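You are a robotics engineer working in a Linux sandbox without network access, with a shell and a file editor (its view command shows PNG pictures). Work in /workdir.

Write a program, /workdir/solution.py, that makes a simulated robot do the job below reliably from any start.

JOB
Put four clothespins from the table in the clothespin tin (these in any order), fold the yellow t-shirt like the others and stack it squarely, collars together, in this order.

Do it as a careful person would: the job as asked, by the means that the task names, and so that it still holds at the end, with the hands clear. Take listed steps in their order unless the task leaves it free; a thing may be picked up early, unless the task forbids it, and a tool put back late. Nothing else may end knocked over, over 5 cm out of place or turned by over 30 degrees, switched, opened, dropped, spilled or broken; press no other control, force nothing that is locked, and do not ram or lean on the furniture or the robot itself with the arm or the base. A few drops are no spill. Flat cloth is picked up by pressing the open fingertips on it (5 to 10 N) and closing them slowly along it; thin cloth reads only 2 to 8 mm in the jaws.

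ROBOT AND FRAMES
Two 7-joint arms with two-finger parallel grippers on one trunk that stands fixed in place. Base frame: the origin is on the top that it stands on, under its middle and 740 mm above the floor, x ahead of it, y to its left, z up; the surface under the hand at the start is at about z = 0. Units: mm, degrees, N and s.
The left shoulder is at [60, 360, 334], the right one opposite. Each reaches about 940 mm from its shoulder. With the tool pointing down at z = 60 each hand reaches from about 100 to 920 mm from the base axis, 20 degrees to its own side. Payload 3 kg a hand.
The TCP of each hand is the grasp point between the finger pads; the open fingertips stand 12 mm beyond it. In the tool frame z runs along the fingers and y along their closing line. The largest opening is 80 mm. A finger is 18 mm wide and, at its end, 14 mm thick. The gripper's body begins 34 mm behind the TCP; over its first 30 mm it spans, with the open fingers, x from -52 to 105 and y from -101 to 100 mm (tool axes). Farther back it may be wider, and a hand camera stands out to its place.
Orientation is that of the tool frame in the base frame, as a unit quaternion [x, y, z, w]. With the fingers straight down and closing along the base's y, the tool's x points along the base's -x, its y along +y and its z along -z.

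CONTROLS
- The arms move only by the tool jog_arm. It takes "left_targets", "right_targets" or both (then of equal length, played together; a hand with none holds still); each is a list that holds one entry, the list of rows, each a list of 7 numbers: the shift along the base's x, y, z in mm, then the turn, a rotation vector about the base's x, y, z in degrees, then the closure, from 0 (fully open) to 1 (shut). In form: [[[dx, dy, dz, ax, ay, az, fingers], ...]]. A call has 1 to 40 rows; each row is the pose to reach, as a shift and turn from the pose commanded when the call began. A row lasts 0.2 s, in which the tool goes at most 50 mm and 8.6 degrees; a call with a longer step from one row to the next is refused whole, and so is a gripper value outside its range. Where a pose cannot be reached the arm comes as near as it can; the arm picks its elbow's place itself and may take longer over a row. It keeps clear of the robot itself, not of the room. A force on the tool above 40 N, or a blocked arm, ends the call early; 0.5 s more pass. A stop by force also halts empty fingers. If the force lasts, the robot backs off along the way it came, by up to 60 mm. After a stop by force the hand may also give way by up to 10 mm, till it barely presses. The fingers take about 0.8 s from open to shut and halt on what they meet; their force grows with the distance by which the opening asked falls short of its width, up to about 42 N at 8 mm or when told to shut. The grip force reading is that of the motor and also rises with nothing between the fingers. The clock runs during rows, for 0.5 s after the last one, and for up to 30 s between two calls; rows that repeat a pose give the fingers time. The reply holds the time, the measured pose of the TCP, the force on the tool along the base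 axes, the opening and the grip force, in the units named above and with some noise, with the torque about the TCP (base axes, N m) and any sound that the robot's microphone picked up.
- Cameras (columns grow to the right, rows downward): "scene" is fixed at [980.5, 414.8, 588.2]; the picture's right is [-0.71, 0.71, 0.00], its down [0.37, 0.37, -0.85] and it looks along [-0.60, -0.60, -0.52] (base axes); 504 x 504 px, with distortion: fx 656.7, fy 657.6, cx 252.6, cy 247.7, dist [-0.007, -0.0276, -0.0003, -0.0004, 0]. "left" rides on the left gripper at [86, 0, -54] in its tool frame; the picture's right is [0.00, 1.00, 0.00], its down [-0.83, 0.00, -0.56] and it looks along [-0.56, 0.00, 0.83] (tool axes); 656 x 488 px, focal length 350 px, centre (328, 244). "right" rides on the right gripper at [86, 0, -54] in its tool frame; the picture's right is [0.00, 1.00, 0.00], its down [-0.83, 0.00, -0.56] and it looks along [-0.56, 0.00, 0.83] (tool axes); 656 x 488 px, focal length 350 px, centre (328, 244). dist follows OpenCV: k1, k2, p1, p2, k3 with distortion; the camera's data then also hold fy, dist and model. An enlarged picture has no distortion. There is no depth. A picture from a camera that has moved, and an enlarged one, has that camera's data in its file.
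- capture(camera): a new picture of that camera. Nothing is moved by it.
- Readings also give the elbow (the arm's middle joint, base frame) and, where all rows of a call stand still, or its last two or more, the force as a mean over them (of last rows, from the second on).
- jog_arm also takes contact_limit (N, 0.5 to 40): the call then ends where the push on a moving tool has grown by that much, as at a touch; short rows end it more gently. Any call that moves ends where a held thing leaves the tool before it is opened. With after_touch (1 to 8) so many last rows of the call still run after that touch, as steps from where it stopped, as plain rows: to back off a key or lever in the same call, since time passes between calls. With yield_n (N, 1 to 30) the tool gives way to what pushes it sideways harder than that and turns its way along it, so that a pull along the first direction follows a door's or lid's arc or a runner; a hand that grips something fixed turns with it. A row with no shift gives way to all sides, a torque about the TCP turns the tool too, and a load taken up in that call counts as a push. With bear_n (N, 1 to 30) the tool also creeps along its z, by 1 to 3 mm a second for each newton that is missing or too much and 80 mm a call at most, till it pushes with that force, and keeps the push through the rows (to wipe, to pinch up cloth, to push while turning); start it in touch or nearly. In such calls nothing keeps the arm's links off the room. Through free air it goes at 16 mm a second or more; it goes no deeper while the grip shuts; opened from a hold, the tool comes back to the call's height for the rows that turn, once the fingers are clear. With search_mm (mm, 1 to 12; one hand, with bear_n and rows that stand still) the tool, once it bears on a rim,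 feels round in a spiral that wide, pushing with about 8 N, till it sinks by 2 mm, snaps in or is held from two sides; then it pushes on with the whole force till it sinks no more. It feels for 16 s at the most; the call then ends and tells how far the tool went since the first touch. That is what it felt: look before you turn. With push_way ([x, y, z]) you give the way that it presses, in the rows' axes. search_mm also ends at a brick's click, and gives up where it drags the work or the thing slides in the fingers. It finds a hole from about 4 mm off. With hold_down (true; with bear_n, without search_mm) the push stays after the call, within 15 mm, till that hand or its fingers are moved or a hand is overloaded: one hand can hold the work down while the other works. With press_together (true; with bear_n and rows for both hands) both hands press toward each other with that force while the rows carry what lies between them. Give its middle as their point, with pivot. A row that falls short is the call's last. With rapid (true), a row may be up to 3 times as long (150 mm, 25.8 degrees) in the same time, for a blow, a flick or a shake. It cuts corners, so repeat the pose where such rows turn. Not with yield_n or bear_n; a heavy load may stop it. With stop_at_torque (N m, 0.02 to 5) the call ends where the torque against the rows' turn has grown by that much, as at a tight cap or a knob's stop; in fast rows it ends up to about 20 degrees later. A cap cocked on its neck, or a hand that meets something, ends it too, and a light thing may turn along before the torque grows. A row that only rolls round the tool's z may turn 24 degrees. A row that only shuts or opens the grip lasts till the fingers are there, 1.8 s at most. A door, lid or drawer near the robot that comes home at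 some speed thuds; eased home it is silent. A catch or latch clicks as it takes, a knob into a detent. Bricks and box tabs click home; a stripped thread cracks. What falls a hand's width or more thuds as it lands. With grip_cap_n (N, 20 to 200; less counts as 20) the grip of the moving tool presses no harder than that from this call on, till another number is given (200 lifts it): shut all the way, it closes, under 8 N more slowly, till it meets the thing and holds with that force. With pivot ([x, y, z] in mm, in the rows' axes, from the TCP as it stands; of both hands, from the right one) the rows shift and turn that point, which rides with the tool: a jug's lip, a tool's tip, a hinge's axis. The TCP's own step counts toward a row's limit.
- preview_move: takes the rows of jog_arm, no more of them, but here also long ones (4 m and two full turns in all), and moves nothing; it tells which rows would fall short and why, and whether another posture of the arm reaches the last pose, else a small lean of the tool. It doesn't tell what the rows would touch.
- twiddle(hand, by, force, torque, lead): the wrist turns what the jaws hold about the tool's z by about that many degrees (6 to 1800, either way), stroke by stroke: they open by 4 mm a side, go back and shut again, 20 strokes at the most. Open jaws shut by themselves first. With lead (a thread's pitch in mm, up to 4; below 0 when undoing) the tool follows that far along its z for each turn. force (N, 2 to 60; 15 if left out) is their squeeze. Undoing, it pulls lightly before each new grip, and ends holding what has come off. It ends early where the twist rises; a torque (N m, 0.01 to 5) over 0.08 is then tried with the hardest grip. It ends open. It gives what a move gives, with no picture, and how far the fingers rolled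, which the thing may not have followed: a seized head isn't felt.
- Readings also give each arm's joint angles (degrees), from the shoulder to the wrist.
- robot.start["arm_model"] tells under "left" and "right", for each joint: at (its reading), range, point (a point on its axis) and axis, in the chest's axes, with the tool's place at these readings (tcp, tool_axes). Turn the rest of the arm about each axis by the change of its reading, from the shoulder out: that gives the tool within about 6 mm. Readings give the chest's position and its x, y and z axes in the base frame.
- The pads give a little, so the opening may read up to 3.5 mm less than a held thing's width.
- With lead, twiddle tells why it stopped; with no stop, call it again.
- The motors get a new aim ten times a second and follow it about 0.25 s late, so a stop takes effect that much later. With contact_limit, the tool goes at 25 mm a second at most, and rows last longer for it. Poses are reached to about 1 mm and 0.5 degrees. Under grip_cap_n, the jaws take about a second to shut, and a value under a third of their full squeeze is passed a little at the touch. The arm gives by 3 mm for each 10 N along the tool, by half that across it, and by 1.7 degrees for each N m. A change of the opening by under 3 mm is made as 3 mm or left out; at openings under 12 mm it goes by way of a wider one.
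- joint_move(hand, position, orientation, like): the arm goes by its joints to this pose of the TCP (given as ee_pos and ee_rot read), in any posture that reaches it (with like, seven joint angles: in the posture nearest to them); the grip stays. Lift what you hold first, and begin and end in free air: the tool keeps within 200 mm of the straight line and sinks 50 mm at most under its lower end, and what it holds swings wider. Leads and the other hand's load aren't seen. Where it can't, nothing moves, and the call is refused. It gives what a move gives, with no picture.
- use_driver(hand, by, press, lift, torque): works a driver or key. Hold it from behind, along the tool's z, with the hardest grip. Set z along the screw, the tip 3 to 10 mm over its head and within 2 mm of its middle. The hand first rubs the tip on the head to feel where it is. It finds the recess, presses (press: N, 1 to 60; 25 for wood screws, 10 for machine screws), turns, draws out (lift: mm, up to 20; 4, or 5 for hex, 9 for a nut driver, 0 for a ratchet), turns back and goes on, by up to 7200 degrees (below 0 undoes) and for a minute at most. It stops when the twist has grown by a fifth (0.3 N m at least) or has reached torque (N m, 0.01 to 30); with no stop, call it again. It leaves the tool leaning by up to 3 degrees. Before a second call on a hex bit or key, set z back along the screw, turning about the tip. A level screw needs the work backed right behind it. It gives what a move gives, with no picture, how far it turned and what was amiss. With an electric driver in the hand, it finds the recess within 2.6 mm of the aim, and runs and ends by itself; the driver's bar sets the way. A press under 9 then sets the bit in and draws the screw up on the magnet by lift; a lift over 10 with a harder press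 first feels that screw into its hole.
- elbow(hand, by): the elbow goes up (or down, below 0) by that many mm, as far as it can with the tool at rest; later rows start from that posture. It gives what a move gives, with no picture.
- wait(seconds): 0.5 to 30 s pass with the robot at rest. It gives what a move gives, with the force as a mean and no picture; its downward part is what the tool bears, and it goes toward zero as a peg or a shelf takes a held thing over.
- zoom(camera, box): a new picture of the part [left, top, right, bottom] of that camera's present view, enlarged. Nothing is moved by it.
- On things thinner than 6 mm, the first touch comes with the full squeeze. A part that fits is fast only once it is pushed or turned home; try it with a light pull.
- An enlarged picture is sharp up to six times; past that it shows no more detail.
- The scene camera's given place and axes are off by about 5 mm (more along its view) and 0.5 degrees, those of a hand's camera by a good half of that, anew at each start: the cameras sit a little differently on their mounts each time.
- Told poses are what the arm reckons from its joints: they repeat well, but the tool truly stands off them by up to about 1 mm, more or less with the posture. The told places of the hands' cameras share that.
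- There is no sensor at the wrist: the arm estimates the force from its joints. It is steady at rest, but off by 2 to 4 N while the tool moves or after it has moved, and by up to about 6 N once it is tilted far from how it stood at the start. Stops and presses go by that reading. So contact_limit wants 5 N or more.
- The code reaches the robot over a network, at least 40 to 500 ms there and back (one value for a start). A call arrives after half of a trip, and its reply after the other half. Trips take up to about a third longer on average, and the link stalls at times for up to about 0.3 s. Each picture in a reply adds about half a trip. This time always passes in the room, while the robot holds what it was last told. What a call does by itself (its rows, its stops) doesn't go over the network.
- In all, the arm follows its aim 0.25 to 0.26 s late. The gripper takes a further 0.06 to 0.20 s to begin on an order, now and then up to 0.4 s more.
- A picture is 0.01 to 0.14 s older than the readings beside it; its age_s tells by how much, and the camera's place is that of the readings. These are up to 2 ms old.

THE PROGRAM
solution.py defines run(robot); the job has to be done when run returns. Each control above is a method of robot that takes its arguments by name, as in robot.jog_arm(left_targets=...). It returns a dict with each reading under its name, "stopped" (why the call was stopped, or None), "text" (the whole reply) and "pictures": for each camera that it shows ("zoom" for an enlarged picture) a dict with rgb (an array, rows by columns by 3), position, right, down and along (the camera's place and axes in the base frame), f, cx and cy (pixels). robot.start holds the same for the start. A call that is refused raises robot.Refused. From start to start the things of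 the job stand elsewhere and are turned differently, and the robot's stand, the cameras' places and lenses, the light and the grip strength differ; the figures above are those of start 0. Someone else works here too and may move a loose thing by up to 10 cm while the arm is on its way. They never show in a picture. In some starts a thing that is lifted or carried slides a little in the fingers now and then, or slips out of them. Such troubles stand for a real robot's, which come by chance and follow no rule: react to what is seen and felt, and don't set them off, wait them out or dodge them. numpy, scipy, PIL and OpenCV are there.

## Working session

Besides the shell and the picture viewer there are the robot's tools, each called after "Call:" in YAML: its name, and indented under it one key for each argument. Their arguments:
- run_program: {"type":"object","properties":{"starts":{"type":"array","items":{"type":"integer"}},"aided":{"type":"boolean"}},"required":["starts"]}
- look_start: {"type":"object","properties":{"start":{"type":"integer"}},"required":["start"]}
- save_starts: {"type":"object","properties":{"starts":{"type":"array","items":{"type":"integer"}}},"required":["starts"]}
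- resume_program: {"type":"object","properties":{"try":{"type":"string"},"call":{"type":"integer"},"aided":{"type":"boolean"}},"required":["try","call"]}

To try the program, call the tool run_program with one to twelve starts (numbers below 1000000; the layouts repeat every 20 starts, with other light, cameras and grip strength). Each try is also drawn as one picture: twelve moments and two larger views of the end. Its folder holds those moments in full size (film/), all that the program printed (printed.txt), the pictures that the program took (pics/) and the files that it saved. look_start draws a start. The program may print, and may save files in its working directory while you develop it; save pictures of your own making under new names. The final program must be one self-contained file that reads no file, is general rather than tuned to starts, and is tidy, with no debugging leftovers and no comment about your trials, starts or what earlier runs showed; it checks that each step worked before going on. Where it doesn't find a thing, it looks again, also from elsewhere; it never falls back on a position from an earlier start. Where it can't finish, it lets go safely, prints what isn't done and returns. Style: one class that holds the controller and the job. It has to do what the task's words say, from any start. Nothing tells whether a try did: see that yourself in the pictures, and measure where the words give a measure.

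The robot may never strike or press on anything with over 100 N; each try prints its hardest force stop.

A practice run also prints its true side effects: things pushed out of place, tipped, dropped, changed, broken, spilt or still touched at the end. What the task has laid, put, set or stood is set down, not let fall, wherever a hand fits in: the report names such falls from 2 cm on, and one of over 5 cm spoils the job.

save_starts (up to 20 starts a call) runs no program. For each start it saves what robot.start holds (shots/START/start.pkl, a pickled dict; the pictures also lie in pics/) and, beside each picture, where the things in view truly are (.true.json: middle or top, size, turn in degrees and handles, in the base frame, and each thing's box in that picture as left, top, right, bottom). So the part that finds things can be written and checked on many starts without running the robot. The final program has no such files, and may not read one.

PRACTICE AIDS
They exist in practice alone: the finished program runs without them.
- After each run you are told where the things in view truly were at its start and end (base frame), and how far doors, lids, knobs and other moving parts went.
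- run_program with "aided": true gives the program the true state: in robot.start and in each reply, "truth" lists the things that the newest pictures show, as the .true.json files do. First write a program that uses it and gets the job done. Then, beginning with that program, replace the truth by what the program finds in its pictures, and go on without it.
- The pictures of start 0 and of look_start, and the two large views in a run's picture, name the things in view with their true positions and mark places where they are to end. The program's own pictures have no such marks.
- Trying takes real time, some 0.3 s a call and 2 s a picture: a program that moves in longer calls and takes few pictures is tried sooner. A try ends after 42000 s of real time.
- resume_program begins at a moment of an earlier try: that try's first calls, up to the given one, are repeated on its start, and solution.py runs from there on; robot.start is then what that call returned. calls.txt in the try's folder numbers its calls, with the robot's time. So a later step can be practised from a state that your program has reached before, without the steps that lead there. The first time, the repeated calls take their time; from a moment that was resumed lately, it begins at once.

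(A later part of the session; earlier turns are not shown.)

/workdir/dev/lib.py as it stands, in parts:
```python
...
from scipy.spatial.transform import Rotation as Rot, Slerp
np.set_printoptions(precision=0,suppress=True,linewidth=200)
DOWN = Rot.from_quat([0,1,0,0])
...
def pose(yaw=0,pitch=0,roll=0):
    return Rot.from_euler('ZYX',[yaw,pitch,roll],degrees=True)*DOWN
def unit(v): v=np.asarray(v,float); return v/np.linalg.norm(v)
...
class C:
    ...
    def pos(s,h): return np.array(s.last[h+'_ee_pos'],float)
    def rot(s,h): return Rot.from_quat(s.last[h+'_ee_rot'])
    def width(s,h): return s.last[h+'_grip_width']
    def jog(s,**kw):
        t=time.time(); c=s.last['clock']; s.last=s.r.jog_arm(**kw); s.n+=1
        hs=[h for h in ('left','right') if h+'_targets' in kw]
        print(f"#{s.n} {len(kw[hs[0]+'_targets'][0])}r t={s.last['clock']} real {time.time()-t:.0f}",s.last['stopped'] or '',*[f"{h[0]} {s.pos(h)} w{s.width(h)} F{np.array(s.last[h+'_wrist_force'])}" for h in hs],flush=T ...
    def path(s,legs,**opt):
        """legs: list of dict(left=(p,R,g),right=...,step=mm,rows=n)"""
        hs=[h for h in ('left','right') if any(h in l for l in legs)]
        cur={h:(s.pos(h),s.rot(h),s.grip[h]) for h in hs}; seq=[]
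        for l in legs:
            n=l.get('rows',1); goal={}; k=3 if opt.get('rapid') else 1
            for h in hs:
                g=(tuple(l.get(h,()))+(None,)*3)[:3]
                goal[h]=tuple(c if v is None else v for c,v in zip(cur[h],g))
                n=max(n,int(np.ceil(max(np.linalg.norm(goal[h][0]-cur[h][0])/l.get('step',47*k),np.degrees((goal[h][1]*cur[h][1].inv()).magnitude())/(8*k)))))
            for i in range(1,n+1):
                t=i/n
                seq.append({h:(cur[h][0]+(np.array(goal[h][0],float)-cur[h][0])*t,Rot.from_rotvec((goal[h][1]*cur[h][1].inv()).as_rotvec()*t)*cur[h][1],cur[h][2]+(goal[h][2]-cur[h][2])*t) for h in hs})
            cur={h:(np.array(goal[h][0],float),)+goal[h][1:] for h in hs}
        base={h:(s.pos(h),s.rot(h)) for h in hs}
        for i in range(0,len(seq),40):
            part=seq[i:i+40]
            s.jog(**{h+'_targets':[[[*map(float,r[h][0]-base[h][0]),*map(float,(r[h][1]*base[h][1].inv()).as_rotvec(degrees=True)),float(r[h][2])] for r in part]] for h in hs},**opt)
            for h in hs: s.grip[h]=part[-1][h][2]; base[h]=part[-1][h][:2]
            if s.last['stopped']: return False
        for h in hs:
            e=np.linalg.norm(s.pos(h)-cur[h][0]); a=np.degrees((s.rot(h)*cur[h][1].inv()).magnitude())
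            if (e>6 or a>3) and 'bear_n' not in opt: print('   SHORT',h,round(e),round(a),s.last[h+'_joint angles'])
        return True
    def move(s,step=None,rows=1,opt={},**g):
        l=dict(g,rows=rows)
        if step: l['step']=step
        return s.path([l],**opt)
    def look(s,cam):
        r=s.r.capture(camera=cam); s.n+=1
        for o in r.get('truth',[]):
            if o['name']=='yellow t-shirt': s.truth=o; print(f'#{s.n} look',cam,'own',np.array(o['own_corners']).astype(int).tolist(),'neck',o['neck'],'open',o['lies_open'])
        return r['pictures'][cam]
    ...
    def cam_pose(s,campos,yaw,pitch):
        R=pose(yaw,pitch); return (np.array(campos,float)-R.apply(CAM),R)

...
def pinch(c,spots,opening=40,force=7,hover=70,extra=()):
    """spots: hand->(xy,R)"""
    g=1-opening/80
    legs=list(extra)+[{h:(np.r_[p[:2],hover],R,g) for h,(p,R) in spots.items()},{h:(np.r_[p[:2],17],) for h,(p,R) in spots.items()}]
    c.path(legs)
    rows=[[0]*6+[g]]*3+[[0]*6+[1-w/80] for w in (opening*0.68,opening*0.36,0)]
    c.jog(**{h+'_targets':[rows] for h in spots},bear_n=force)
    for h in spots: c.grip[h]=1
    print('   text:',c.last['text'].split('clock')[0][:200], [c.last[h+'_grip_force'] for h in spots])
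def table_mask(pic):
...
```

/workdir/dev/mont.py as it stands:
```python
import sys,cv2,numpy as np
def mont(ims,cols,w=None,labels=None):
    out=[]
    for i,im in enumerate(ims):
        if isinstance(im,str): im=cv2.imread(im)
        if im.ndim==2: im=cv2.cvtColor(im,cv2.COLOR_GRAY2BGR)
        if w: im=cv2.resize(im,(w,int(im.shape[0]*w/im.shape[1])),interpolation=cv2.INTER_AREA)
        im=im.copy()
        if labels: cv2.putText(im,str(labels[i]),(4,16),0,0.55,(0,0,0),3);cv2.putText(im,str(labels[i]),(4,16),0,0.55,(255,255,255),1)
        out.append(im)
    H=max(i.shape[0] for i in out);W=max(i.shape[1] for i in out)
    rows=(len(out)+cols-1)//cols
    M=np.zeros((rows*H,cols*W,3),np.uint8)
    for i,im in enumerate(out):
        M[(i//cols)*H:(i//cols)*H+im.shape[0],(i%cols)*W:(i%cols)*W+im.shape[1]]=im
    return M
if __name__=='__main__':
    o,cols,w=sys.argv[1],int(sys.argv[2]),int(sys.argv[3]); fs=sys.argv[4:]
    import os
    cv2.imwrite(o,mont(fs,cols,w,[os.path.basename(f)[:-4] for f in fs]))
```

Call:
run_program:
  starts: [2,16]
  aided: true

```text
start 2: the program ran to its end; ended at 103 s after 40 calls; force stops 2, the hardest at 64 N; side effects: none; picture: runs/005_start2/film.png
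truly, at the start (base frame, mm): clothespin middle [658.0, -242.0, 8.0], turned 9.0 degrees; pin tin top [401.0, -220.0, 4.0], turned 86.0 degrees; clothespin middle [523.0, -186.0, 8.0], turned 61.0 degrees; clothespin middle [641.0, -173.0, 8.0], turned 1.0 degrees; clothespin middle [608.0, -95.0, 8.0], turned 0.0 degrees; yellow t-shirt middle [501.0, 173.0, 34.0], its own corners (two of the hem, then the upper outer ends) [[433.0, 173.0, 2.0], [489.0, 173.0, 1.0], [530.0, 79.0, 1.0], [442.0, 255.0, 5.0]], the middle of its top edge [592.0, 168.0, 2.0], 21% lying open; clothespin tin middle [401.0, -220.0, 25.0], turned 86.0 degrees
truly, at the end (base frame, mm): clothespin middle [658.0, -242.0, 8.0], turned 9.0 degrees; pin tin top [401.0, -220.0, 4.0], turned 86.0 degrees; clothespin middle [523.0, -186.0, 8.0], turned 61.0 degrees; clothespin middle [641.0, -173.0, 8.0], turned 1.0 degrees; clothespin middle [608.0, -95.0, 8.0], turned 0.0 degrees; yellow t-shirt middle [492.0, 294.0, 19.0], its own corners (two of the hem, then the upper outer ends) [[447.0, 275.0, 9.0], [422.0, 200.0, 2.0], [473.0, 257.0, 6.0], [658.0, 291.0, 4.0]], the middle of its top edge [586.0, 292.0, 2.0], 26% lying open; clothespin tin middle [401.0, -220.0, 25.0], turned 86.0 degrees
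0000000000002 f 0.8500000000000001
#22 3r t=61.0 real 31  l [577. 287. 300.] w5.1 F[-0. -1. -1.] r [441.  28. 276.] w0.0 F[-2.  2. -1.]
dist 259.3 f 1.25
#23 look scene own [[603, 212, 6], [462, 192, 2], [538, 167, 1], [594, 273, 241]] neck [634.0, 259.0, 190.0] open 0.21
#24 22r t=67.0 real 151  l [660. 287.  25.] w40.1 F[-0. -1.  1.] r [660.  28.  25.] w40.1 F[-2.  1.  1.]
#25 12r t=71.0 real 60  l [587. 160. 509.] w79.9 F[0. 1. 1.] r [ 450. -300.  350.] w79.9 F[-2.  1. -2.]
#26 look left own [[447, 275, 9], [422, 200, 2], [473, 257, 6], [658, 287, 5]] neck [586.0, 292.0, 2.0] open 0.26
#27 17r t=76.5 real 26 stopped in row 12 (left hand): the force on the tool passed its limit at 64 N (the readings are from after the stop) (hand on the other arm); the commanded pose is now the measured one l [479. 252. 254.] w79.9 F[ 0. -1. -0.] r [448. 121. 220.] w79.9 F[ 0. -0. -2.]
#28 6r t=79.3 real 12  l [479. 251. 246.] w0.0 F[0. 0. 1.] r [447. 123. 208.] w0.0 F[-2. -1.  1.]
   text:  [20.6, 21.0]
hem grip 43.056941504209505
#29 23r t=82.3 real 15 stopped in row 11 (right hand): the force on the tool passed its limit at 52 N (the readings are from after the stop) (hand on the other arm); the commanded pose is now the measured one l [476. 237. 448.] w0.0 F[ 1. -1.  0.] r [440. 119. 413.] w9.9 F[-2.  0. -1.]
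#30 look left own [[447, 275, 9], [422, 200, 2], [473, 257, 6], [658, 287, 5]] neck [586.0, 292.0, 2.0] open 0.26
#31 3r t=85.0 real 9  l [477. 244. 447.] w0.0 F[ 1.  0. -1.] r [440. 111. 412.] w0.0 F[-2.  2.  0.]
dist 133.0 f 1.05
#32 3r t=86.4 real 7  l [477. 251. 447.] w0.0 F[ 1. -1. -0.] r [441. 104. 412.] w0.0 F[-1.  0. -3.]
dist 147.2 f 0.35
#33 3r t=87.8 real 6  l [477. 258. 447.] w0.0 F[-0. -1.  1.] r [440.  97. 412.] w0.0 F[-2.  2. -0.]
dist 160.79999999999998 f 1.5
#34 3r t=89.2 real 5  l [477. 265. 447.] w0.0 F[-0. -1.  1.] r [441.  90. 412.] w0.0 F[-0.  3. -2.]
dist 175.0 f 1.7000000000000002
#35 3r t=90.6 real 5  l [477. 272. 447.] w0.0 F[ 1. -1.  1.] r [441.  83. 412.] w0.0 F[-2.  1. -1.]
dist 188.89999999999998 f 0.8
#36 look scene own [[447, 275, 9], [422, 200, 2], [473, 257, 6], [658, 287, 5]] neck [586.0, 292.0, 2.0] open 0.26
#37 28r t=98.1 real 47  l [680. 272.  22.] w40.1 F[ 0. -1. -1.] r [680.  82.  22.] w40.1 F[-2.  0. -3.]
#38 13r t=101.9 real 45  l [588. 159. 511.] w79.9 F[2. 0. 0.] r [ 450. -299.  349.] w79.9 F[-1. -0. -2.]
#39 look left own [[447, 275, 9], [422, 200, 2], [473, 257, 6], [658, 291, 4]] neck [586.0, 292.0, 2.0] open 0.26

start 16: the program ran to its end; ended at 83 s after 37 calls; force stops 2, the hardest at 63 N; side effects: none; picture: runs/005_start16/film.png
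truly, at the start (base frame, mm): clothespin middle [659.0, -78.0, 8.0], turned 11.0 degrees; pin tin top [392.0, -152.0, 4.0], turned 117.0 degrees; clothespin middle [538.0, -121.0, 8.0], turned 128.0 degrees; clothespin middle [652.0, -158.0, 8.0], turned 5.0 degrees; clothespin middle [621.0, -226.0, 8.0], turned -20.0 degrees; yellow t-shirt middle [499.0, 170.0, 34.0], its own corners (two of the hem, then the upper outer ends) [[491.0, 132.0, 2.0], [478.0, 189.0, 2.0], [487.0, 269.0, 1.0], [555.0, 133.0, 1.0]], the middle of its top edge [498.0, 208.0, 54.0], 18% lying open; clothespin tin middle [392.0, -152.0, 25.0], turned 117.0 degrees
truly, at the end (base frame, mm): clothespin middle [659.0, -78.0, 8.0], turned 11.0 degrees; pin tin top [392.0, -152.0, 4.0], turned 117.0 degrees; clothespin middle [538.0, -121.0, 8.0], turned 128.0 degrees; clothespin middle [652.0, -158.0, 8.0], turned 5.0 degrees; clothespin middle [621.0, -226.0, 8.0], turned -20.0 degrees; yellow t-shirt middle [512.0, 335.0, 19.0], its own corners (two of the hem, then the upper outer ends) [[390.0, 385.0, 2.0], [487.0, 283.0, 3.0], [416.0, 287.0, 47.0], [508.0, 293.0, 35.0]], the middle of its top edge [655.0, 292.0, 7.0], 27% lying open
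 0. -1. -1.] r [ 401. -190.  380.] w0.0 F[-0. -1. -1.]
dist 479.3 f 0.0
#22 3r t=55.6 real 32  l [400. 300. 380.] w5.3 F[ 1. -0. -0.] r [ 400. -200.  380.] w0.0 F[-2. -1. -2.]
dist 499.7 f -0.2
#23 look scene own [[358, 376, 33], [464, 300, 2], [431, 290, 114], [389, 279, 220]] neck [400.0, 299.0, 353.0] open 0.11
#24 18r t=60.6 real 132  l [660. 300.  25.] w40.3 F[-0. -1.  0.] r [ 660. -200.   25.] w40.0 F[-1. -1. -1.]
#25 14r t=64.2 real 38  l [587. 160. 511.] w79.9 F[ 1. -1.  1.] r [ 451. -300.  350.] w79.8 F[-2. -0. -1.]
#26 look left own [[390, 385, 2], [487, 283, 3], [416, 287, 47], [508, 293, 35]] neck [655.0, 292.0, 7.0] open 0.27
#27 19r t=69.3 real 23 stopped in row 14 (left hand): the force on the tool passed its limit at 63 N (the readings are from after the stop) (hand on the other arm); the commanded pose is now the measured one l [447. 359. 250.] w79.9 F[-1. -2.  1.] r [474. 209. 221.] w79.8 F[-2. -2.  0.]
#28 6r t=71.9 real 9  l [447. 360. 243.] w0.0 F[-1. -1.  1.] r [477. 208. 205.] w0.0 F[ 0. -2. -1.]
   text:  [24.7, 25.0]
hem grip 104.75865870347019
#29 21r t=77.1 real 15  l [452. 223. 521.] w0.0 F[ 9. 15.  8.] r [453.  99. 516.] w0.0 F[ -8. -14.  -9.]
   SHORT left 36 20 [-92.9, 43.2, 134.6, 114.6, -26.8, 96.5, 117.4]
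   SHORT right 27 8 [109.8, 26.0, -79.6, 79.0, 25.2, 94.6, 115.8]
#30 look left own [[390, 385, 2], [487, 283, 3], [416, 287, 47], [508, 293, 35]] neck [655.0, 292.0, 7.0] open 0.27
#31 3r t=78.5 real 7  l [449. 226. 518.] w0.0 F[ 2. -1.  2.] r [452.  95. 518.] w0.0 F[-2.  1. -1.]
   SHORT left 6 2 [-95.1, 42.1, 136.0, 115.6, -27.0, 96.4, 115.9]
dist 131.1 f 0.7
#32 3r t=79.7 real 7  l [449. 232. 518.] w0.0 F[ 1. -6.  4.] r [452.  88. 516.] w0.0 F[-1.  4. -4.]
dist 143.5 f 5.0
#33 look scene own [[390, 385, 2], [487, 283, 3], [416, 287, 47], [508, 293, 35]] neck [655.0, 292.0, 7.0] open 0.27
#34 27r t=81.3 real 7  l [295. 195. 508.] w0.0 F[-19.  -6.   6.] r [288.  46. 506.] w0.0 F[18.  6. -5.]
   SHORT left 621 3 [-118.8, 51.4, 165.2, 134.6, -12.7, 94.4, 118.1]
   SHORT right 624 4 [142.1, 58.5, -124.1, 104.9, 47.8, 111.1, 106.6]
#35 13r t=82.7 real 4 stopped in row 4 (left hand): the force on the tool passed its limit at 63 N (the readings are from after the stop) (hand on the other arm); the commanded pose is now the measured one l [310. 184. 590.] w47.0 F[0. 1. 0.] r [297.  31. 579.] w47.6 F[-2. -1. -1.]
#36 look left own [[390, 385, 2], [487, 283, 3], [416, 287, 47], [508, 293, 35]] neck [655.0, 292.0, 7.0] open 0.27
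```

View /tmp/a.png

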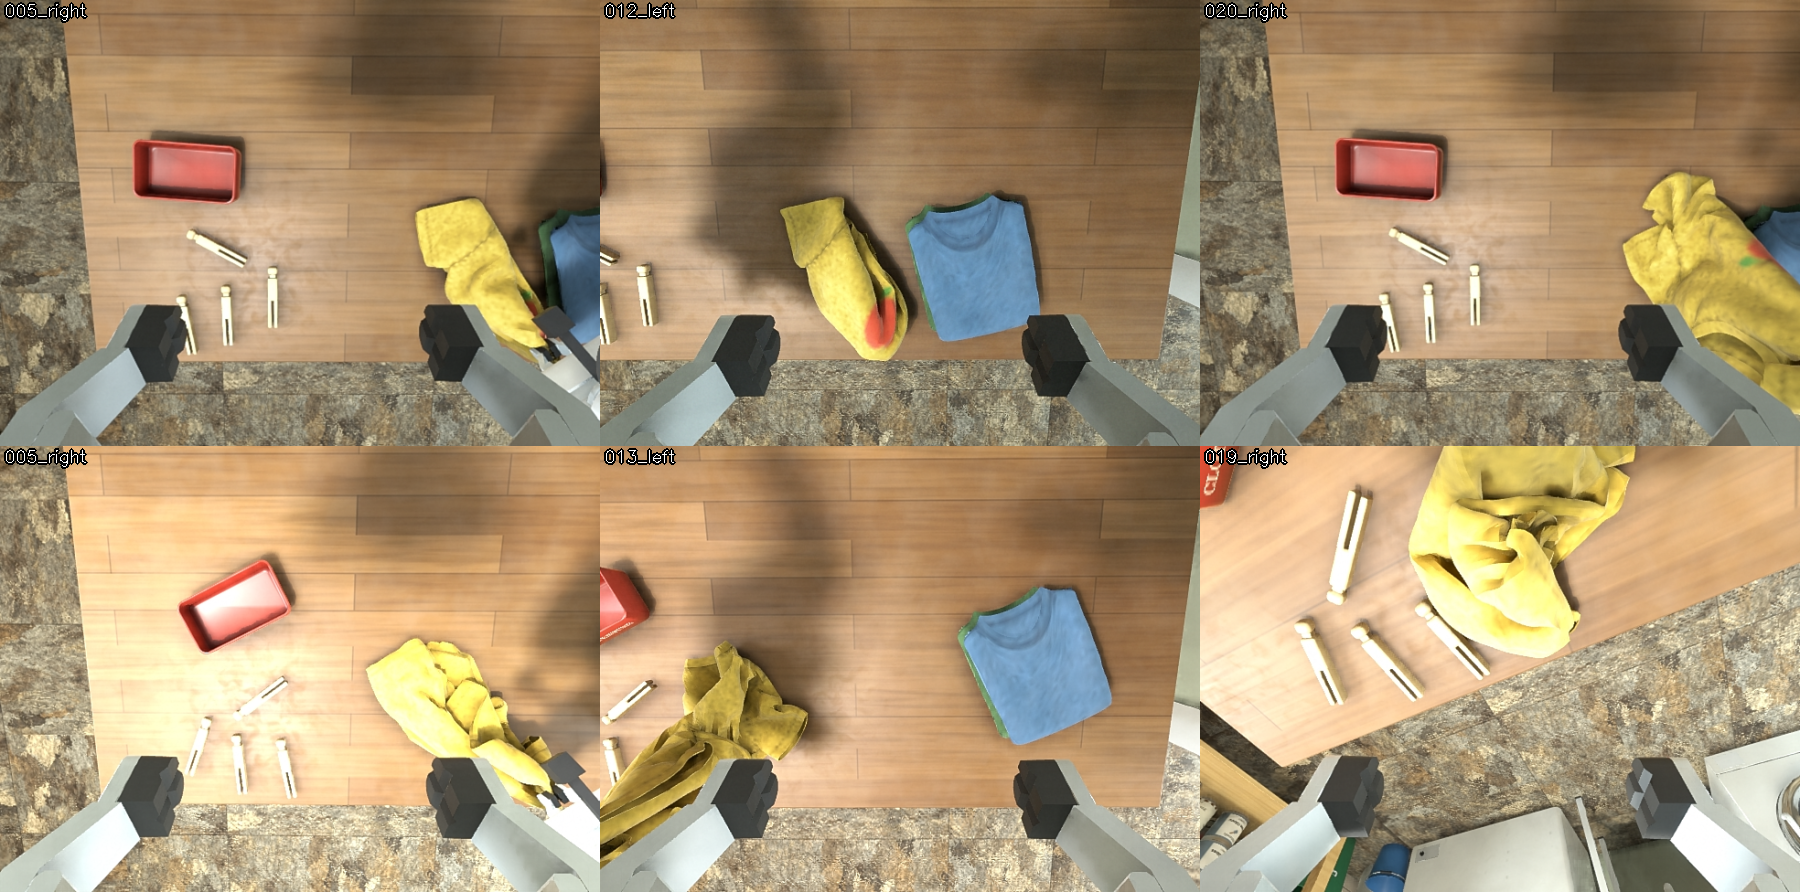

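```bash
cd /workdir
cat > dev/arm.py <<'E'
import numpy as np
SIDE={'left':1,'right':-1}
def nrm(v): return v/np.maximum(np.linalg.norm(v,axis=-1,keepdims=True),1e-9)
def dot(a,b): return (a*b).sum(-1,keepdims=True)
HAND_BALLS=np.array([[0,-68,-66,40],[0,-23,-66,40],[0,23,-66,40],[0,68,-66,40],[-32,0,-58,26],[88,0,-58,26],[55,0,-85,22],[0,0,-12,26],[0,0,-120,52],[0,0,-165,56],[0,0,-215,56],[0,0,-245,50]],float)
def arm(hand,p,R):
    """p (n,3), R (n,3,3) -> balls (n,k,4), slack (n,) of reach/joint limits (>0 ok)"""
    S=np.array([60,360*SIDE[hand],333.]); z=R[:,:,2]; P7=p-207*z; up=np.array([0,0,1.])
    u=nrm((P7-S)*[1,1,0])
    for _ in range(4):
        W=P7-88*u; d=np.linalg.norm(W-S,axis=1,keepdims=True); e=(W-S)/d
        n=nrm(np.cross(up,e)); v=np.cross(e,n)
        a=(326.6**2-392.8**2+d*d)/(2*d); E=S+a*e+np.sqrt(np.maximum(326.6**2-a*a,0))*v
        f=nrm(W-E); f=0.978*f+0.21*np.cross(n,f)
        k=np.cross(f,z); k=nrm(k*np.sign(dot(k,n))+0.1*n); u=nrm(np.cross(z,k))
    j6=np.degrees(np.arctan2(dot(np.cross(f,z),k),dot(f,z)))[:,0]
    yaw=np.degrees(np.arctan2(dot(R[:,:,0],k),dot(-R[:,:,0],u)))[:,0]
    j7=(-yaw*SIDE[hand]+209+0)%360-209
    slack=np.min([d[:,0]-215,705-d[:,0],3*(j6+25),3*(170-j6),3*(112-j7),3*(j7+200)],axis=0)
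    pts=[S*[1,1,0.25]+0*p,S*[1,1,0.62]+0*p,S+0*p,(S+E)/2,E,E*.75+W*.25,(E+W)/2,E*.25+W*.75,W]
    rad=[95,80,95,75,85,70,65,75,75]
    B=np.concatenate([np.stack(pts,1),p[:,None]+np.einsum('nij,kj->nki',R,HAND_BALLS[:,:3])],1)
    return np.concatenate([B,np.broadcast_to(np.r_[rad,HAND_BALLS[:,3]][None,:,None],B.shape[:2]+(1,))],2),slack,dict(E=E,j6=j6,j7=j7,d=d[:,0])
def gap(A,B):
    D=np.linalg.norm(A[:,:,None,:3]-B[:,None,:,:3],axis=-1)-A[:,:,None,3]-B[:,None,:,3]
    return D.min((1,2))
E
python3 - <<'E'
import sys;sys.path.insert(0,'dev')
from lib import *; from arm import *
def A(h,p,R): return arm(h,np.array([p],float),R.as_matrix()[None])
for h,p,R,j in [('left',[496.8,178.1,309.3],pose(0),'56.5 20.5 E 73 341 660'),('right',[549.9,-280.3,324.9],pose(0),'59.1 8.8 E 96 -351 659'),('left',[400,300,600],pose(0,30),'131.4 8.9'),('right',[400,-200,600],pose(0,30),'130 22.7'),('right',[315,236,577],pose(-37),'j4 28.8, 116 99.9 (short)'),('left',[452,223,521],pose(90),'96 117 lim'),('right',[470,127,128],pose(37),'49 14.9')]:
    b,s,i=A(h,p,R); print(h,s,{k:v[0].round() for k,v in i.items()},'| real',j)
for pl,Rl,pr,Rr,t in [([637,283,130],pose(37),[470,127,128],pose(37),'stopped'),([637,283,130],pose(37),[464,115,18],pose(-10),'ok'),([577,236,301],pose(37),[446,79,260],pose(10),'stopped'),([474,59,116],pose(-30),[629,4,239],pose(-37),'stopped'),([474,58,17],pose(-30),[629,4,239],pose(-37),'ok'),([450,215,300],pose(-90),[450,65,300],pose(90),'150 outward')]:
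    print(gap(A('left',pl,Rl)[0],A('right',pr,Rr)[0]),t)
E
```

```text
left [212.] {'E': array([ 78., 353., 659.]), 'j6': np.float64(57.0), 'j7': np.float64(23.0), 'd': np.float64(427.0)} | real 56.5 20.5 E 73 341 660
right [239.] {'E': array([  96., -354.,  658.]), 'j6': np.float64(59.0), 'j7': np.float64(9.0), 'd': np.float64(454.0)} | real 59.1 8.8 E 96 -351 659
left [91.] {'E': array([ 74., 358., 659.]), 'j6': np.float64(132.0), 'j7': np.float64(9.0), 'd': np.float64(614.0)} | real 131.4 8.9
right [79.] {'E': array([  94., -348.,  658.]), 'j6': np.float64(130.0), 'j7': np.float64(23.0), 'd': np.float64(626.0)} | real 130 22.7
right [-14.] {'E': array([ 158., -131.,  544.]), 'j6': np.float64(116.0), 'j7': np.float64(104.0), 'd': np.float64(719.0)} | real j4 28.8, 116 99.9 (short)
left [8.] {'E': array([  5., 379., 654.]), 'j6': np.float64(89.0), 'j7': np.float64(109.0), 'd': np.float64(513.0)} | real 96 117 lim
right [156.] {'E': array([ 208., -184.,  565.]), 'j6': np.float64(42.0), 'j7': np.float64(13.0), 'd': np.float64(549.0)} | real 49 14.9
[55.] stopped
[72.] ok
[22.] stopped
[4.] stopped
[16.] ok
[34.] 150 outward
```

```bash
cd /workdir; python3 - <<'E'
s=open('dev/lib.py').read()
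s=s.replace("np.set_printoptions","from arm import arm,gap\nnp.set_printoptions",1)
s=s.replace("""        base={h:(s.pos(h),s.rot(h)) for h in hs}
""","""        base={h:(s.pos(h),s.rot(h)) for h in hs}
        M={h:arm(h,np.array([r[h][0] if h in r else s.pos(h) for r in seq]),np.array([(r[h][1] if h in r else s.rot(h)).as_matrix() for r in seq])) for h in ('left','right')}
        G=gap(M['left'][0],M['right'][0]); sl=min(M[h][1].min() for h in hs)
        if G.min()<40 or sl<10: print('   model gap',G.min().round(),'slack',sl.round())
        if G.min()<5: raise RuntimeError('too close')
""")
s=s.replace("print('   SHORT',h,round(e),round(a),s.last[h+'_joint angles'])","print('   SHORT',h,round(e),round(a),s.last[h+'_joint angles'],s.extra())\n            if e>25: raise RuntimeError('short')")
s=s.replace("    def move(s,step","""    def extra(s): return ' | '.join(l for l in s.last['text'].split('\\n') if not l.startswith(('left_','right_','clock','chest','left joints','right joints')))
    def move(s,step""")
open('dev/lib.py','w').write(s)
E
cat > solution.py <<'E'
import sys; sys.path.insert(0,'/workdir/dev')
from lib import *
def fast_pinch(c,spots,opening=36,z=12.5,pre=()):
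    g=1-opening/80
    c.path(list(pre)+[{h:(np.r_[p[:2],60],R,g) for h,(p,R) in spots.items()},{h:(np.r_[p[:2],20],) for h,(p,R) in spots.items()},{h:(np.r_[p[:2],z],) for h,(p,R) in spots.items()}])
    rows=[[0,0,0.3*(i%2),0,0,0,g+(1-g)*(i+1)/4] for i in range(4)]
    c.jog(**{h+'_targets':[rows] for h in spots}); print('   ',[c.last[h+'_grip_force'] for h in spots],c.extra())
    for h in spots: c.grip[h]=1
def overview(c):
    c.path([dict(left=(c.pos('left')+[0,0,60],),right=(c.pos('right')+[0,0,60],)),dict(left=c.cam_pose([560,140,600],0,30)+(0,),right=([450,-300,350],pose(0),0))])
    return c.look('left')
def stretch(c,n,lim):
    for i in range(n):
        c.path([dict(left=(c.pos('left')+[0,6,0],),right=(c.pos('right')+[0,-6,0],)),dict(rows=2)])
        f=np.array(c.last['right_wrist_force'])-c.last['left_wrist_force']; print('dist',c.pos('left')[1]-c.pos('right')[1],'f',f[1]/2,c.extra())
        if f[1]/2>lim: break
def preview(c,name,**goals):
    kw={h+'_targets':[[[*map(float,np.array(p)-c.pos(h)),*map(float,(R*c.rot(h).inv()).as_rotvec(degrees=True)),c.grip[h]]]] for h,(p,R) in goals.items()}
    M={h:arm(h,np.array([goals[h][0] if h in goals else c.pos(h)],float),(goals[h][1] if h in goals else c.rot(h)).as_matrix()[None]) for h in ('left','right')}
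    t=time.time()
    try: r=c.r.preview_move(**kw); print('PV',name,gap(M['left'][0],M['right'][0]),[M[h][1][0].round() for h in goals],round(time.time()-t,1),r['text'][:330].replace('\n',' '))
    except Exception as e: print('PV',name,e)
def run(robot):
    c=C(robot); c.grip['right']=1
    c.move(right=([450,-20,700],pose(80,0)),left=c.cam_pose([500,330,480],-96,-56))
    c.look('left')
    c.move(right=([450,-20,700],pose(160,0)))
    c.look('left')
    B=np.array(c.truth['own_corners'][1]); H=c.pos('right'); e=unit(H-B)
    d=unit((H-B)*[1,1,0]); az=np.clip(np.degrees(np.arctan2(d[1],d[0])),-125,-55); print('az',az,B)
    R=pose(az,-56); d=unit(R.apply([0,0,1])*[1,1,0]); G=B+e*12+d*6
    c.path([dict(left=(G-d*90,R,0.2)),dict(left=(G,),step=30)])
    c.look('left')
    c.path([dict(left=(None,None,1))])
    c.look('left')
    w=np.linalg.norm(c.pos('left')-c.pos('right')); print('w',w)
    if c.width('left')<0.3: return
    c.path([dict(left=([420,140+w/2,560],pose(-90,-20)),right=([420,140-w/2,560],pose(90,-20)))])
    stretch(c,5,3)
    c.look('left');c.look('scene')
    yl,yr=c.pos('left')[1]-2,c.pos('right')[1]+2
    c.path([dict(left=([230,yl-30,500],),right=([230,yr-30,500],)),dict(left=([680,yl,24],),right=([680,yr,24],),step=40),dict(left=(None,None,0.6),right=(None,None,0.6))])
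    overview(c)
    robot.zoom(camera='left',box=[130,0,530,330])
    for sep in (190,150,120):
        preview(c,f'out {sep}',left=([450,sep/2,60],pose(-90)),right=([450,-sep/2,60],pose(90)))
        preview(c,f'alongx {sep}',left=([450+sep/2,0,60],pose(-180)),right=([450-sep/2,0,60],pose(0)))
    preview(c,'alongx150 tilt',left=([525,0,60],pose(-180,-15)),right=([375,0,60],pose(0,-15)))
    preview(c,'alongx150 swap',left=([375,0,60],pose(0,-10)),right=([525,0,60],pose(180,-10)))
    for sep in (300,260,230): preview(c,f'yaw0 {sep}',left=([450,sep/2,60],pose(0)),right=([450,-sep/2,60],pose(0)))
    preview(c,'case1',left=([637,283,130],pose(37)),right=([470,127,17],pose(20)))
    preview(c,'park',right=([130,-70,52],pose(90)))
    preview(c,'park0',right=([130,-70,52],pose(0)))
    preview(c,'park180',right=([130,-70,52],pose(180)))
    preview(c,'near',left=([200,150,14],pose(-90)))
    preview(c,'near2',left=([230,220,14],pose(-90)))
    # shoulder cycle
    o=np.array(c.truth['own_corners'])[:,:2]; neck=np.array(c.truth['neck'][:2]); ax=unit(neck-o[:2].mean(0)); lat=np.array([-ax[1],ax[0]]); lat*=np.sign(lat[1])
    p=neck+lat*100-ax*14; q=neck-lat*100-ax*14; a=np.degrees(np.arctan2(lat[1],lat[0]))-90
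    spots=dict(left=(p,pose(a-90,-8)),right=(q,pose(a+90,-8)))
    fast_pinch(c,spots,pre=[dict(left=(np.r_[p+lat*40,250],spots['left'][1]),right=(np.r_[q-lat*40,250],spots['right'][1]))])
    c.look('left')
    c.path([dict(left=(np.r_[p+[60,0],150],),right=(np.r_[q+[60,0],150],)),dict(left=([420,240,500],pose(-90,-8)),right=([420,40,500],pose(90,-8)))])
    c.look('left');c.look('scene')
    c.path([dict(left=([240,220,470],),right=([240,20,470],)),dict(left=([680,220,22],),right=([680,20,22],),step=40),dict(left=(None,None,0.6),right=(None,None,0.6))])
    overview(c)
    robot.zoom(camera='left',box=[130,0,530,330])
E
```

```text
(no output)
```

Call:
resume_program:
  try: "004_start0"
  call: 13
  aided: true

```text
start 0: the program crashed; ended at 82 s after 39 calls; force stops 0; side effects: apple tee is still touched; picture: runs/006_start0/film.png
truly, at the start (base frame, mm): clothespin middle [655.0, -132.0, 8.0], turned 17.0 degrees; clothespin middle [638.0, -238.0, 8.0], turned -6.0 degrees; clothespin middle [636.0, -195.0, 8.0], turned 4.0 degrees; clothespin middle [468.0, -126.0, 8.0], turned 98.0 degrees; yellow t-shirt middle [491.0, 170.0, 34.0], its own corners (two of the hem, then the upper outer ends) [[499.0, 208.0, 2.0], [512.0, 151.0, 2.0], [503.0, 71.0, 1.0], [435.0, 207.0, 1.0]], the middle of its top edge [492.0, 132.0, 54.0], 18% lying open; clothespin tin middle [392.0, -165.0, 25.0], turned 89.0 degrees; folded blue t-shirt middle [486.0, 478.0, 31.0], turned 67.0 degrees; folded green t-shirt middle [477.0, 474.0, 10.0], turned 65.0 degrees
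truly, at the end (base frame, mm): clothespin middle [655.0, -132.0, 8.0], turned 17.0 degrees; pin tin top [392.0, -165.0, 4.0], turned 89.0 degrees; clothespin middle [638.0, -238.0, 8.0], turned -6.0 degrees; clothespin middle [636.0, -195.0, 8.0], turned 4.0 degrees; clothespin middle [468.0, -126.0, 8.0], turned 98.0 degrees; yellow t-shirt middle [487.0, 181.0, 17.0], its own corners (two of the hem, then the upper outer ends) [[693.0, 129.0, 2.0], [678.0, 297.0, 5.0], [405.0, 265.0, 1.0], [454.0, 82.0, 1.0]], the middle of its top edge [369.0, 142.0, 4.0], 58% lying open; clothespin tin middle [392.0, -165.0, 25.0], turned 89.0 degrees; folded green t-shirt middle [477.0, 474.0, 10.0], turned 65.0 degrees; folded blue t-shirt middle [486.0, 478.0, 31.0], turned 67.0 degrees
row 1: the arm would meet the robot's body; short by 22.0 mm and 4.0 degrees; another posture of the arm reaches the last pose)
PV park0 [235.] [np.float64(8.0)] 2.3 right hand would fall short: row 1 (row 1: the arm would meet the robot's body; short by 22.0 mm and 0.0 degrees; another posture of the arm reaches the last pose)
PV park180 [235.] [np.float64(8.0)] 3.7 right hand would fall short: row 1 (row 1: joint 2, 7 at its end (1 is at the shoulder); short by 164.0 mm and 60.0 degrees; another posture of the arm reaches the last pose)
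PV near [377.] [np.float64(-16.0)] 2.3 every row is in reach
PV near2 [426.] [np.float64(-42.0)] 3.1 every row is in reach
   model gap 101.0 slack -6.0
#18 20r t=77.2 real 49  l [356. 247.  37.] w36.0 F[-0. -1.  0.] r [400.  52.  20.] w35.8 F[ 0. -0.  1.]
   SHORT left 25 0 [162.8, -15.3, -144.8, 169.8, 12.5, -6.7, -73.2] left hand out of reach, approached as far as the arm can: row 19 (row 19: the arm would meet the other arm; short by 18.0 mm and 0.0 degrees)
   SHORT right 8 0 [-73.3, -52.0, 126.5, 123.9, 79.6, 44.6, -105.2] left hand out of reach, approached as far as the arm can: row 19 (row 19: the arm would meet the other arm; short by 18.0 mm and 0.0 degrees)
#19 4r t=80.2 real 84  l [356. 247.  37.] w2.4 F[-0. -1.  0.] r [400.  51.  21.] w2.6 F[1. 0. 2.]
    [25.2, 29.2] 
#20 look left own [[693, 129, 2], [678, 297, 5], [410, 263, 1], [454, 81, 1]] neck [364.0, 146.0, 4.0] open 0.62
#21 12r t=82.2 real 50  l [378. 247.  78.] w2.4 F[-1.  0. -2.] r [429.  51.  85.] w2.6 F[ 0.  1. -0.]
   SHORT left 424 13 [135.7, -5.6, -115.5, 168.2, 21.7, 5.3, -79.1] left hand out of reach, approached as far as the arm can: row 2 (row 2: the arm would meet the other arm; short by 18.0 mm and 0.0 degrees)
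Traceback (most recent call last):
  File "solution.py", line 63, in run
    c.path([dict(left=(np.r_[p+[60,0],150],),right=(np.r_[q+[60,0],150],)),dict(left=([420,240,500],pose(-90,-8)),right=([420,40,500],pose(90,-8)))])
    ~~~~~~^^^^^^^^^^^^^^^^^^^^^^^^^^^^^^^^^^^^^^^^^^^^^^^^^^^^^^^^^^^^^^^^^^^^^^^^^^^^^^^^^^^^^^^^^^^^^^^^^^^^^^^^^^^^^^^^^^^^^^^^^^^^^^^^^^^^^^^^^^^
  File "/workdir/dev/lib.py", line 63, in path
    if e>25: raise RuntimeError('short')
             ^^^^^^^^^^^^^^^^^^^^^^^^^^^
RuntimeError: short
```

```bash
ls /workdir/runs
```

```text
002_start1
003_start0
004_start0
004_start1
004_start3
005_start16
005_start2
006_start0
```

```bash
cd /workdir; grep -v "^ *File\|^Trace\|~~~" runs/006_start0/printed.txt | sed 's/np.float64//g; s/hand would fall short: row 1 (row 1//g; s/another posture of the arm reaches the last pose/alt/g' | head -50 | cut -c1-230; ls runs/006_start0/pics/*.png | xargs -n1 basename | tr '\n' ' ';  python3 dev/mont.py /tmp/a.png 3 600 $(ls runs/006_start0/pics/*.png | grep -v 000_ | tail -9)
```

```text
   model gap 262.0 slack -12.0
#1 11r t=36.1 real 60  l [490. 238. 521.] w80.0 F[0. 1. 1.] r [450. -20. 700.] w0.7 F[ 0.  1. -2.]
#2 look left own [[471, -13, 642], [549, -13, 461], [496, -49, 224], [441, 53, 336]] neck [364.0, 11.0, 223.0] open 0.12
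   model gap 226.0 slack -12.0
#3 10r t=39.5 real 56  r [450. -20. 700.] w0.7 F[ 0.  0. -0.]
#4 look left own [[447, 3, 643], [454, 81, 461], [484, 24, 224], [377, -20, 337]] neck [410.0, -101.0, 224.0] open 0.12
az -92.04338304419376 [454.  81. 461.]
#5 6r t=42.1 real 42  l [454.  69. 472.] w63.5 F[ 1.  1. -0.]
#6 look left own [[450, 3, 643], [470, 77, 461], [491, 16, 225], [377, -8, 337]] neck [395.0, -94.0, 223.0] open 0.11
#7 1r t=44.3 real 34  l [454.  69. 472.] w2.5 F[ 1.  2. -0.]
#8 look left own [[447, 2, 643], [454, 79, 460], [492, 14, 225], [378, -9, 337]] neck [393.0, -94.0, 223.0] open 0.11
w 244.58395286690418
   model gap 132.0 slack 0.0
#9 10r t=47.8 real 64  l [420. 262. 559.] w2.5 F[ 2. -0.  0.] r [420.  17. 560.] w0.7 F[1. 0. 1.]
#10 3r t=49.2 real 30  l [420. 268. 560.] w2.5 F[ 2. -3.  0.] r [420.  12. 561.] w0.7 F[ 2.  1. -0.]
dist 256.9 f 2.05 
#11 3r t=50.7 real 35  l [420. 274. 560.] w2.5 F[ 0. -2. -2.] r [420.   6. 560.] w0.7 F[1. 2. 1.]
dist 268.2 f 1.85 
#12 3r t=52.1 real 35  l [420. 280. 559.] w2.5 F[ 0. -2. -2.] r [419.  -0. 560.] w0.7 F[0. 5. 1.]
dist 280.0 f 3.3 
#13 look left own [[421, 74, 557], [419, 295, 554], [426, 284, 199], [466, 102, 220]] neck [454.0, 194.0, 147.0] open 0.14
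#14 look scene own [[421, 74, 557], [419, 295, 554], [424, 286, 199], [466, 100, 220]] neck [454.0, 195.0, 147.0] open 0.14
#15 23r t=59.6 real 145  l [680. 278.  24.] w32.5 F[ 1. -1.  1.] r [681.   2.  25.] w31.7 F[0. 0. 1.]
   model gap 204.0 slack -23.0
#16 15r t=63.8 real 39  l [608. 144. 500.] w79.6 F[ 0. -1.  3.] r [ 449. -300.  349.] w79.8 F[ 1.  0. -0.]
   SHORT left 11 2 [27.2, 44.8, -31.7, 26.4, 32.5, 139.8, 15.8] left hand out of reach, approached as far as the arm can: row 15 (row 15: the arm is stretched; short by 12.0 mm and 3.0 degrees)
#17 look left own [[701, 141, 2], [681, 296, 5], [410, 263, 1], [455, 83, 1]] neck [364.0, 146.0, 4.0] open 0.62
PV out 190 [74.] [(131.0), (131.0)] 3.1 every row is in reach
PV alongx 190 [-7.] [(170.0), (130.0)] 2.4 every row is in reach
PV out 150 [34.] [(134.0), (134.0)] 2.2 every row is in reach
PV alongx 150 [-34.] [(165.0), (133.0)] 3.4 right : the arm would meet the other arm; short by 10.0 mm and 0.0 degrees; alt)
PV out 120 [4.] [(137.0), (137.0)] 2.1 left : the arm would meet the other arm; short by 23.0 mm and 4.0 degrees; alt)
PV alongx 120 [-55.] [(161.0), (136.0)] 4.8 right : the arm would meet the other arm; short by 30.0 mm and 0.0 degrees; alt)
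PV alongx150 tilt [38.] [(144.0), (78.0)] 2.5 every row is in reach
PV alongx150 swap [12.] [(112.0), (151.0)] 3.7 left : the arm would meet the other arm; short by 210.0 mm and 16.0 degrees; alt) right : the arm would meet the other arm; short by 178.0 mm and 75.0 degrees; alt)
PV yaw0 300 [84.] [(124.0), (124.0)] 1.4 every row is in reach
PV yaw0 260 [44.] [(126.0), (126.0)] 2.8 every row is in reach
PV yaw0 230 [14.] [(128.0), (128.0)] 3.2 every row is in reach
PV case1 [59.] [(186.0), (146.0)] 2.3 every row is in reach
PV park [284.] [(8.0)] 3.9 right : the arm would meet the robot's body; short by 22.0 mm and 4.0 degrees; alt)
PV park0 [235.] [(8.0)] 2.3 right : the arm would meet the robot's body; short by 22.0 mm and 0.0 degrees; alt)
PV park180 [235.] [(8.0)] 3.7 right : joint 2, 7 at its end (1 is at the shoulder); short by 164.0 mm and 60.0 degrees; alt)
PV near [377.] [(-16.0)] 2.3 every row is in reach
PV near2 [426.] [(-42.0)] 3.1 every row is in reach
   model gap 101.0 slack -6.0
#18 20r t=77.2 real 49  l [356. 247.  37.] w36.0 F[-0. -1.  0.] r [400.  52.  20.] w35.8 F[ 0. -0.  1.]
   SHORT left 25 0 [162.8, -15.3, -144.8, 169.8, 12.5, -6.7, -73.2] left hand out of reach, approached as far as the arm can: row 19 (row 19: the arm would meet the other arm; short by 18.0 mm and 0.0 degrees)
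   SHORT right 8 0 [-73.3, -52.0, 126.5, 123.9, 79.6, 44.6, -105.2] left hand out of reach, approached as far as the arm can: row 19 (row 19: the arm would meet the other arm; short by 18.0 mm and 0.0 degrees)
#19 4r t=80.2 real 84  l [356. 247.  37.] w2.4 F[-0. -1.  0.] r [400.  51.  21.] w2.6 F[1. 0. 2.]
    [25.2, 29.2] 
020_left.png 023_left.png 025_left.png 027_left.png 034_left.png 035_scene.png 039_left.png 040_zoom.png 063_left.png 
```

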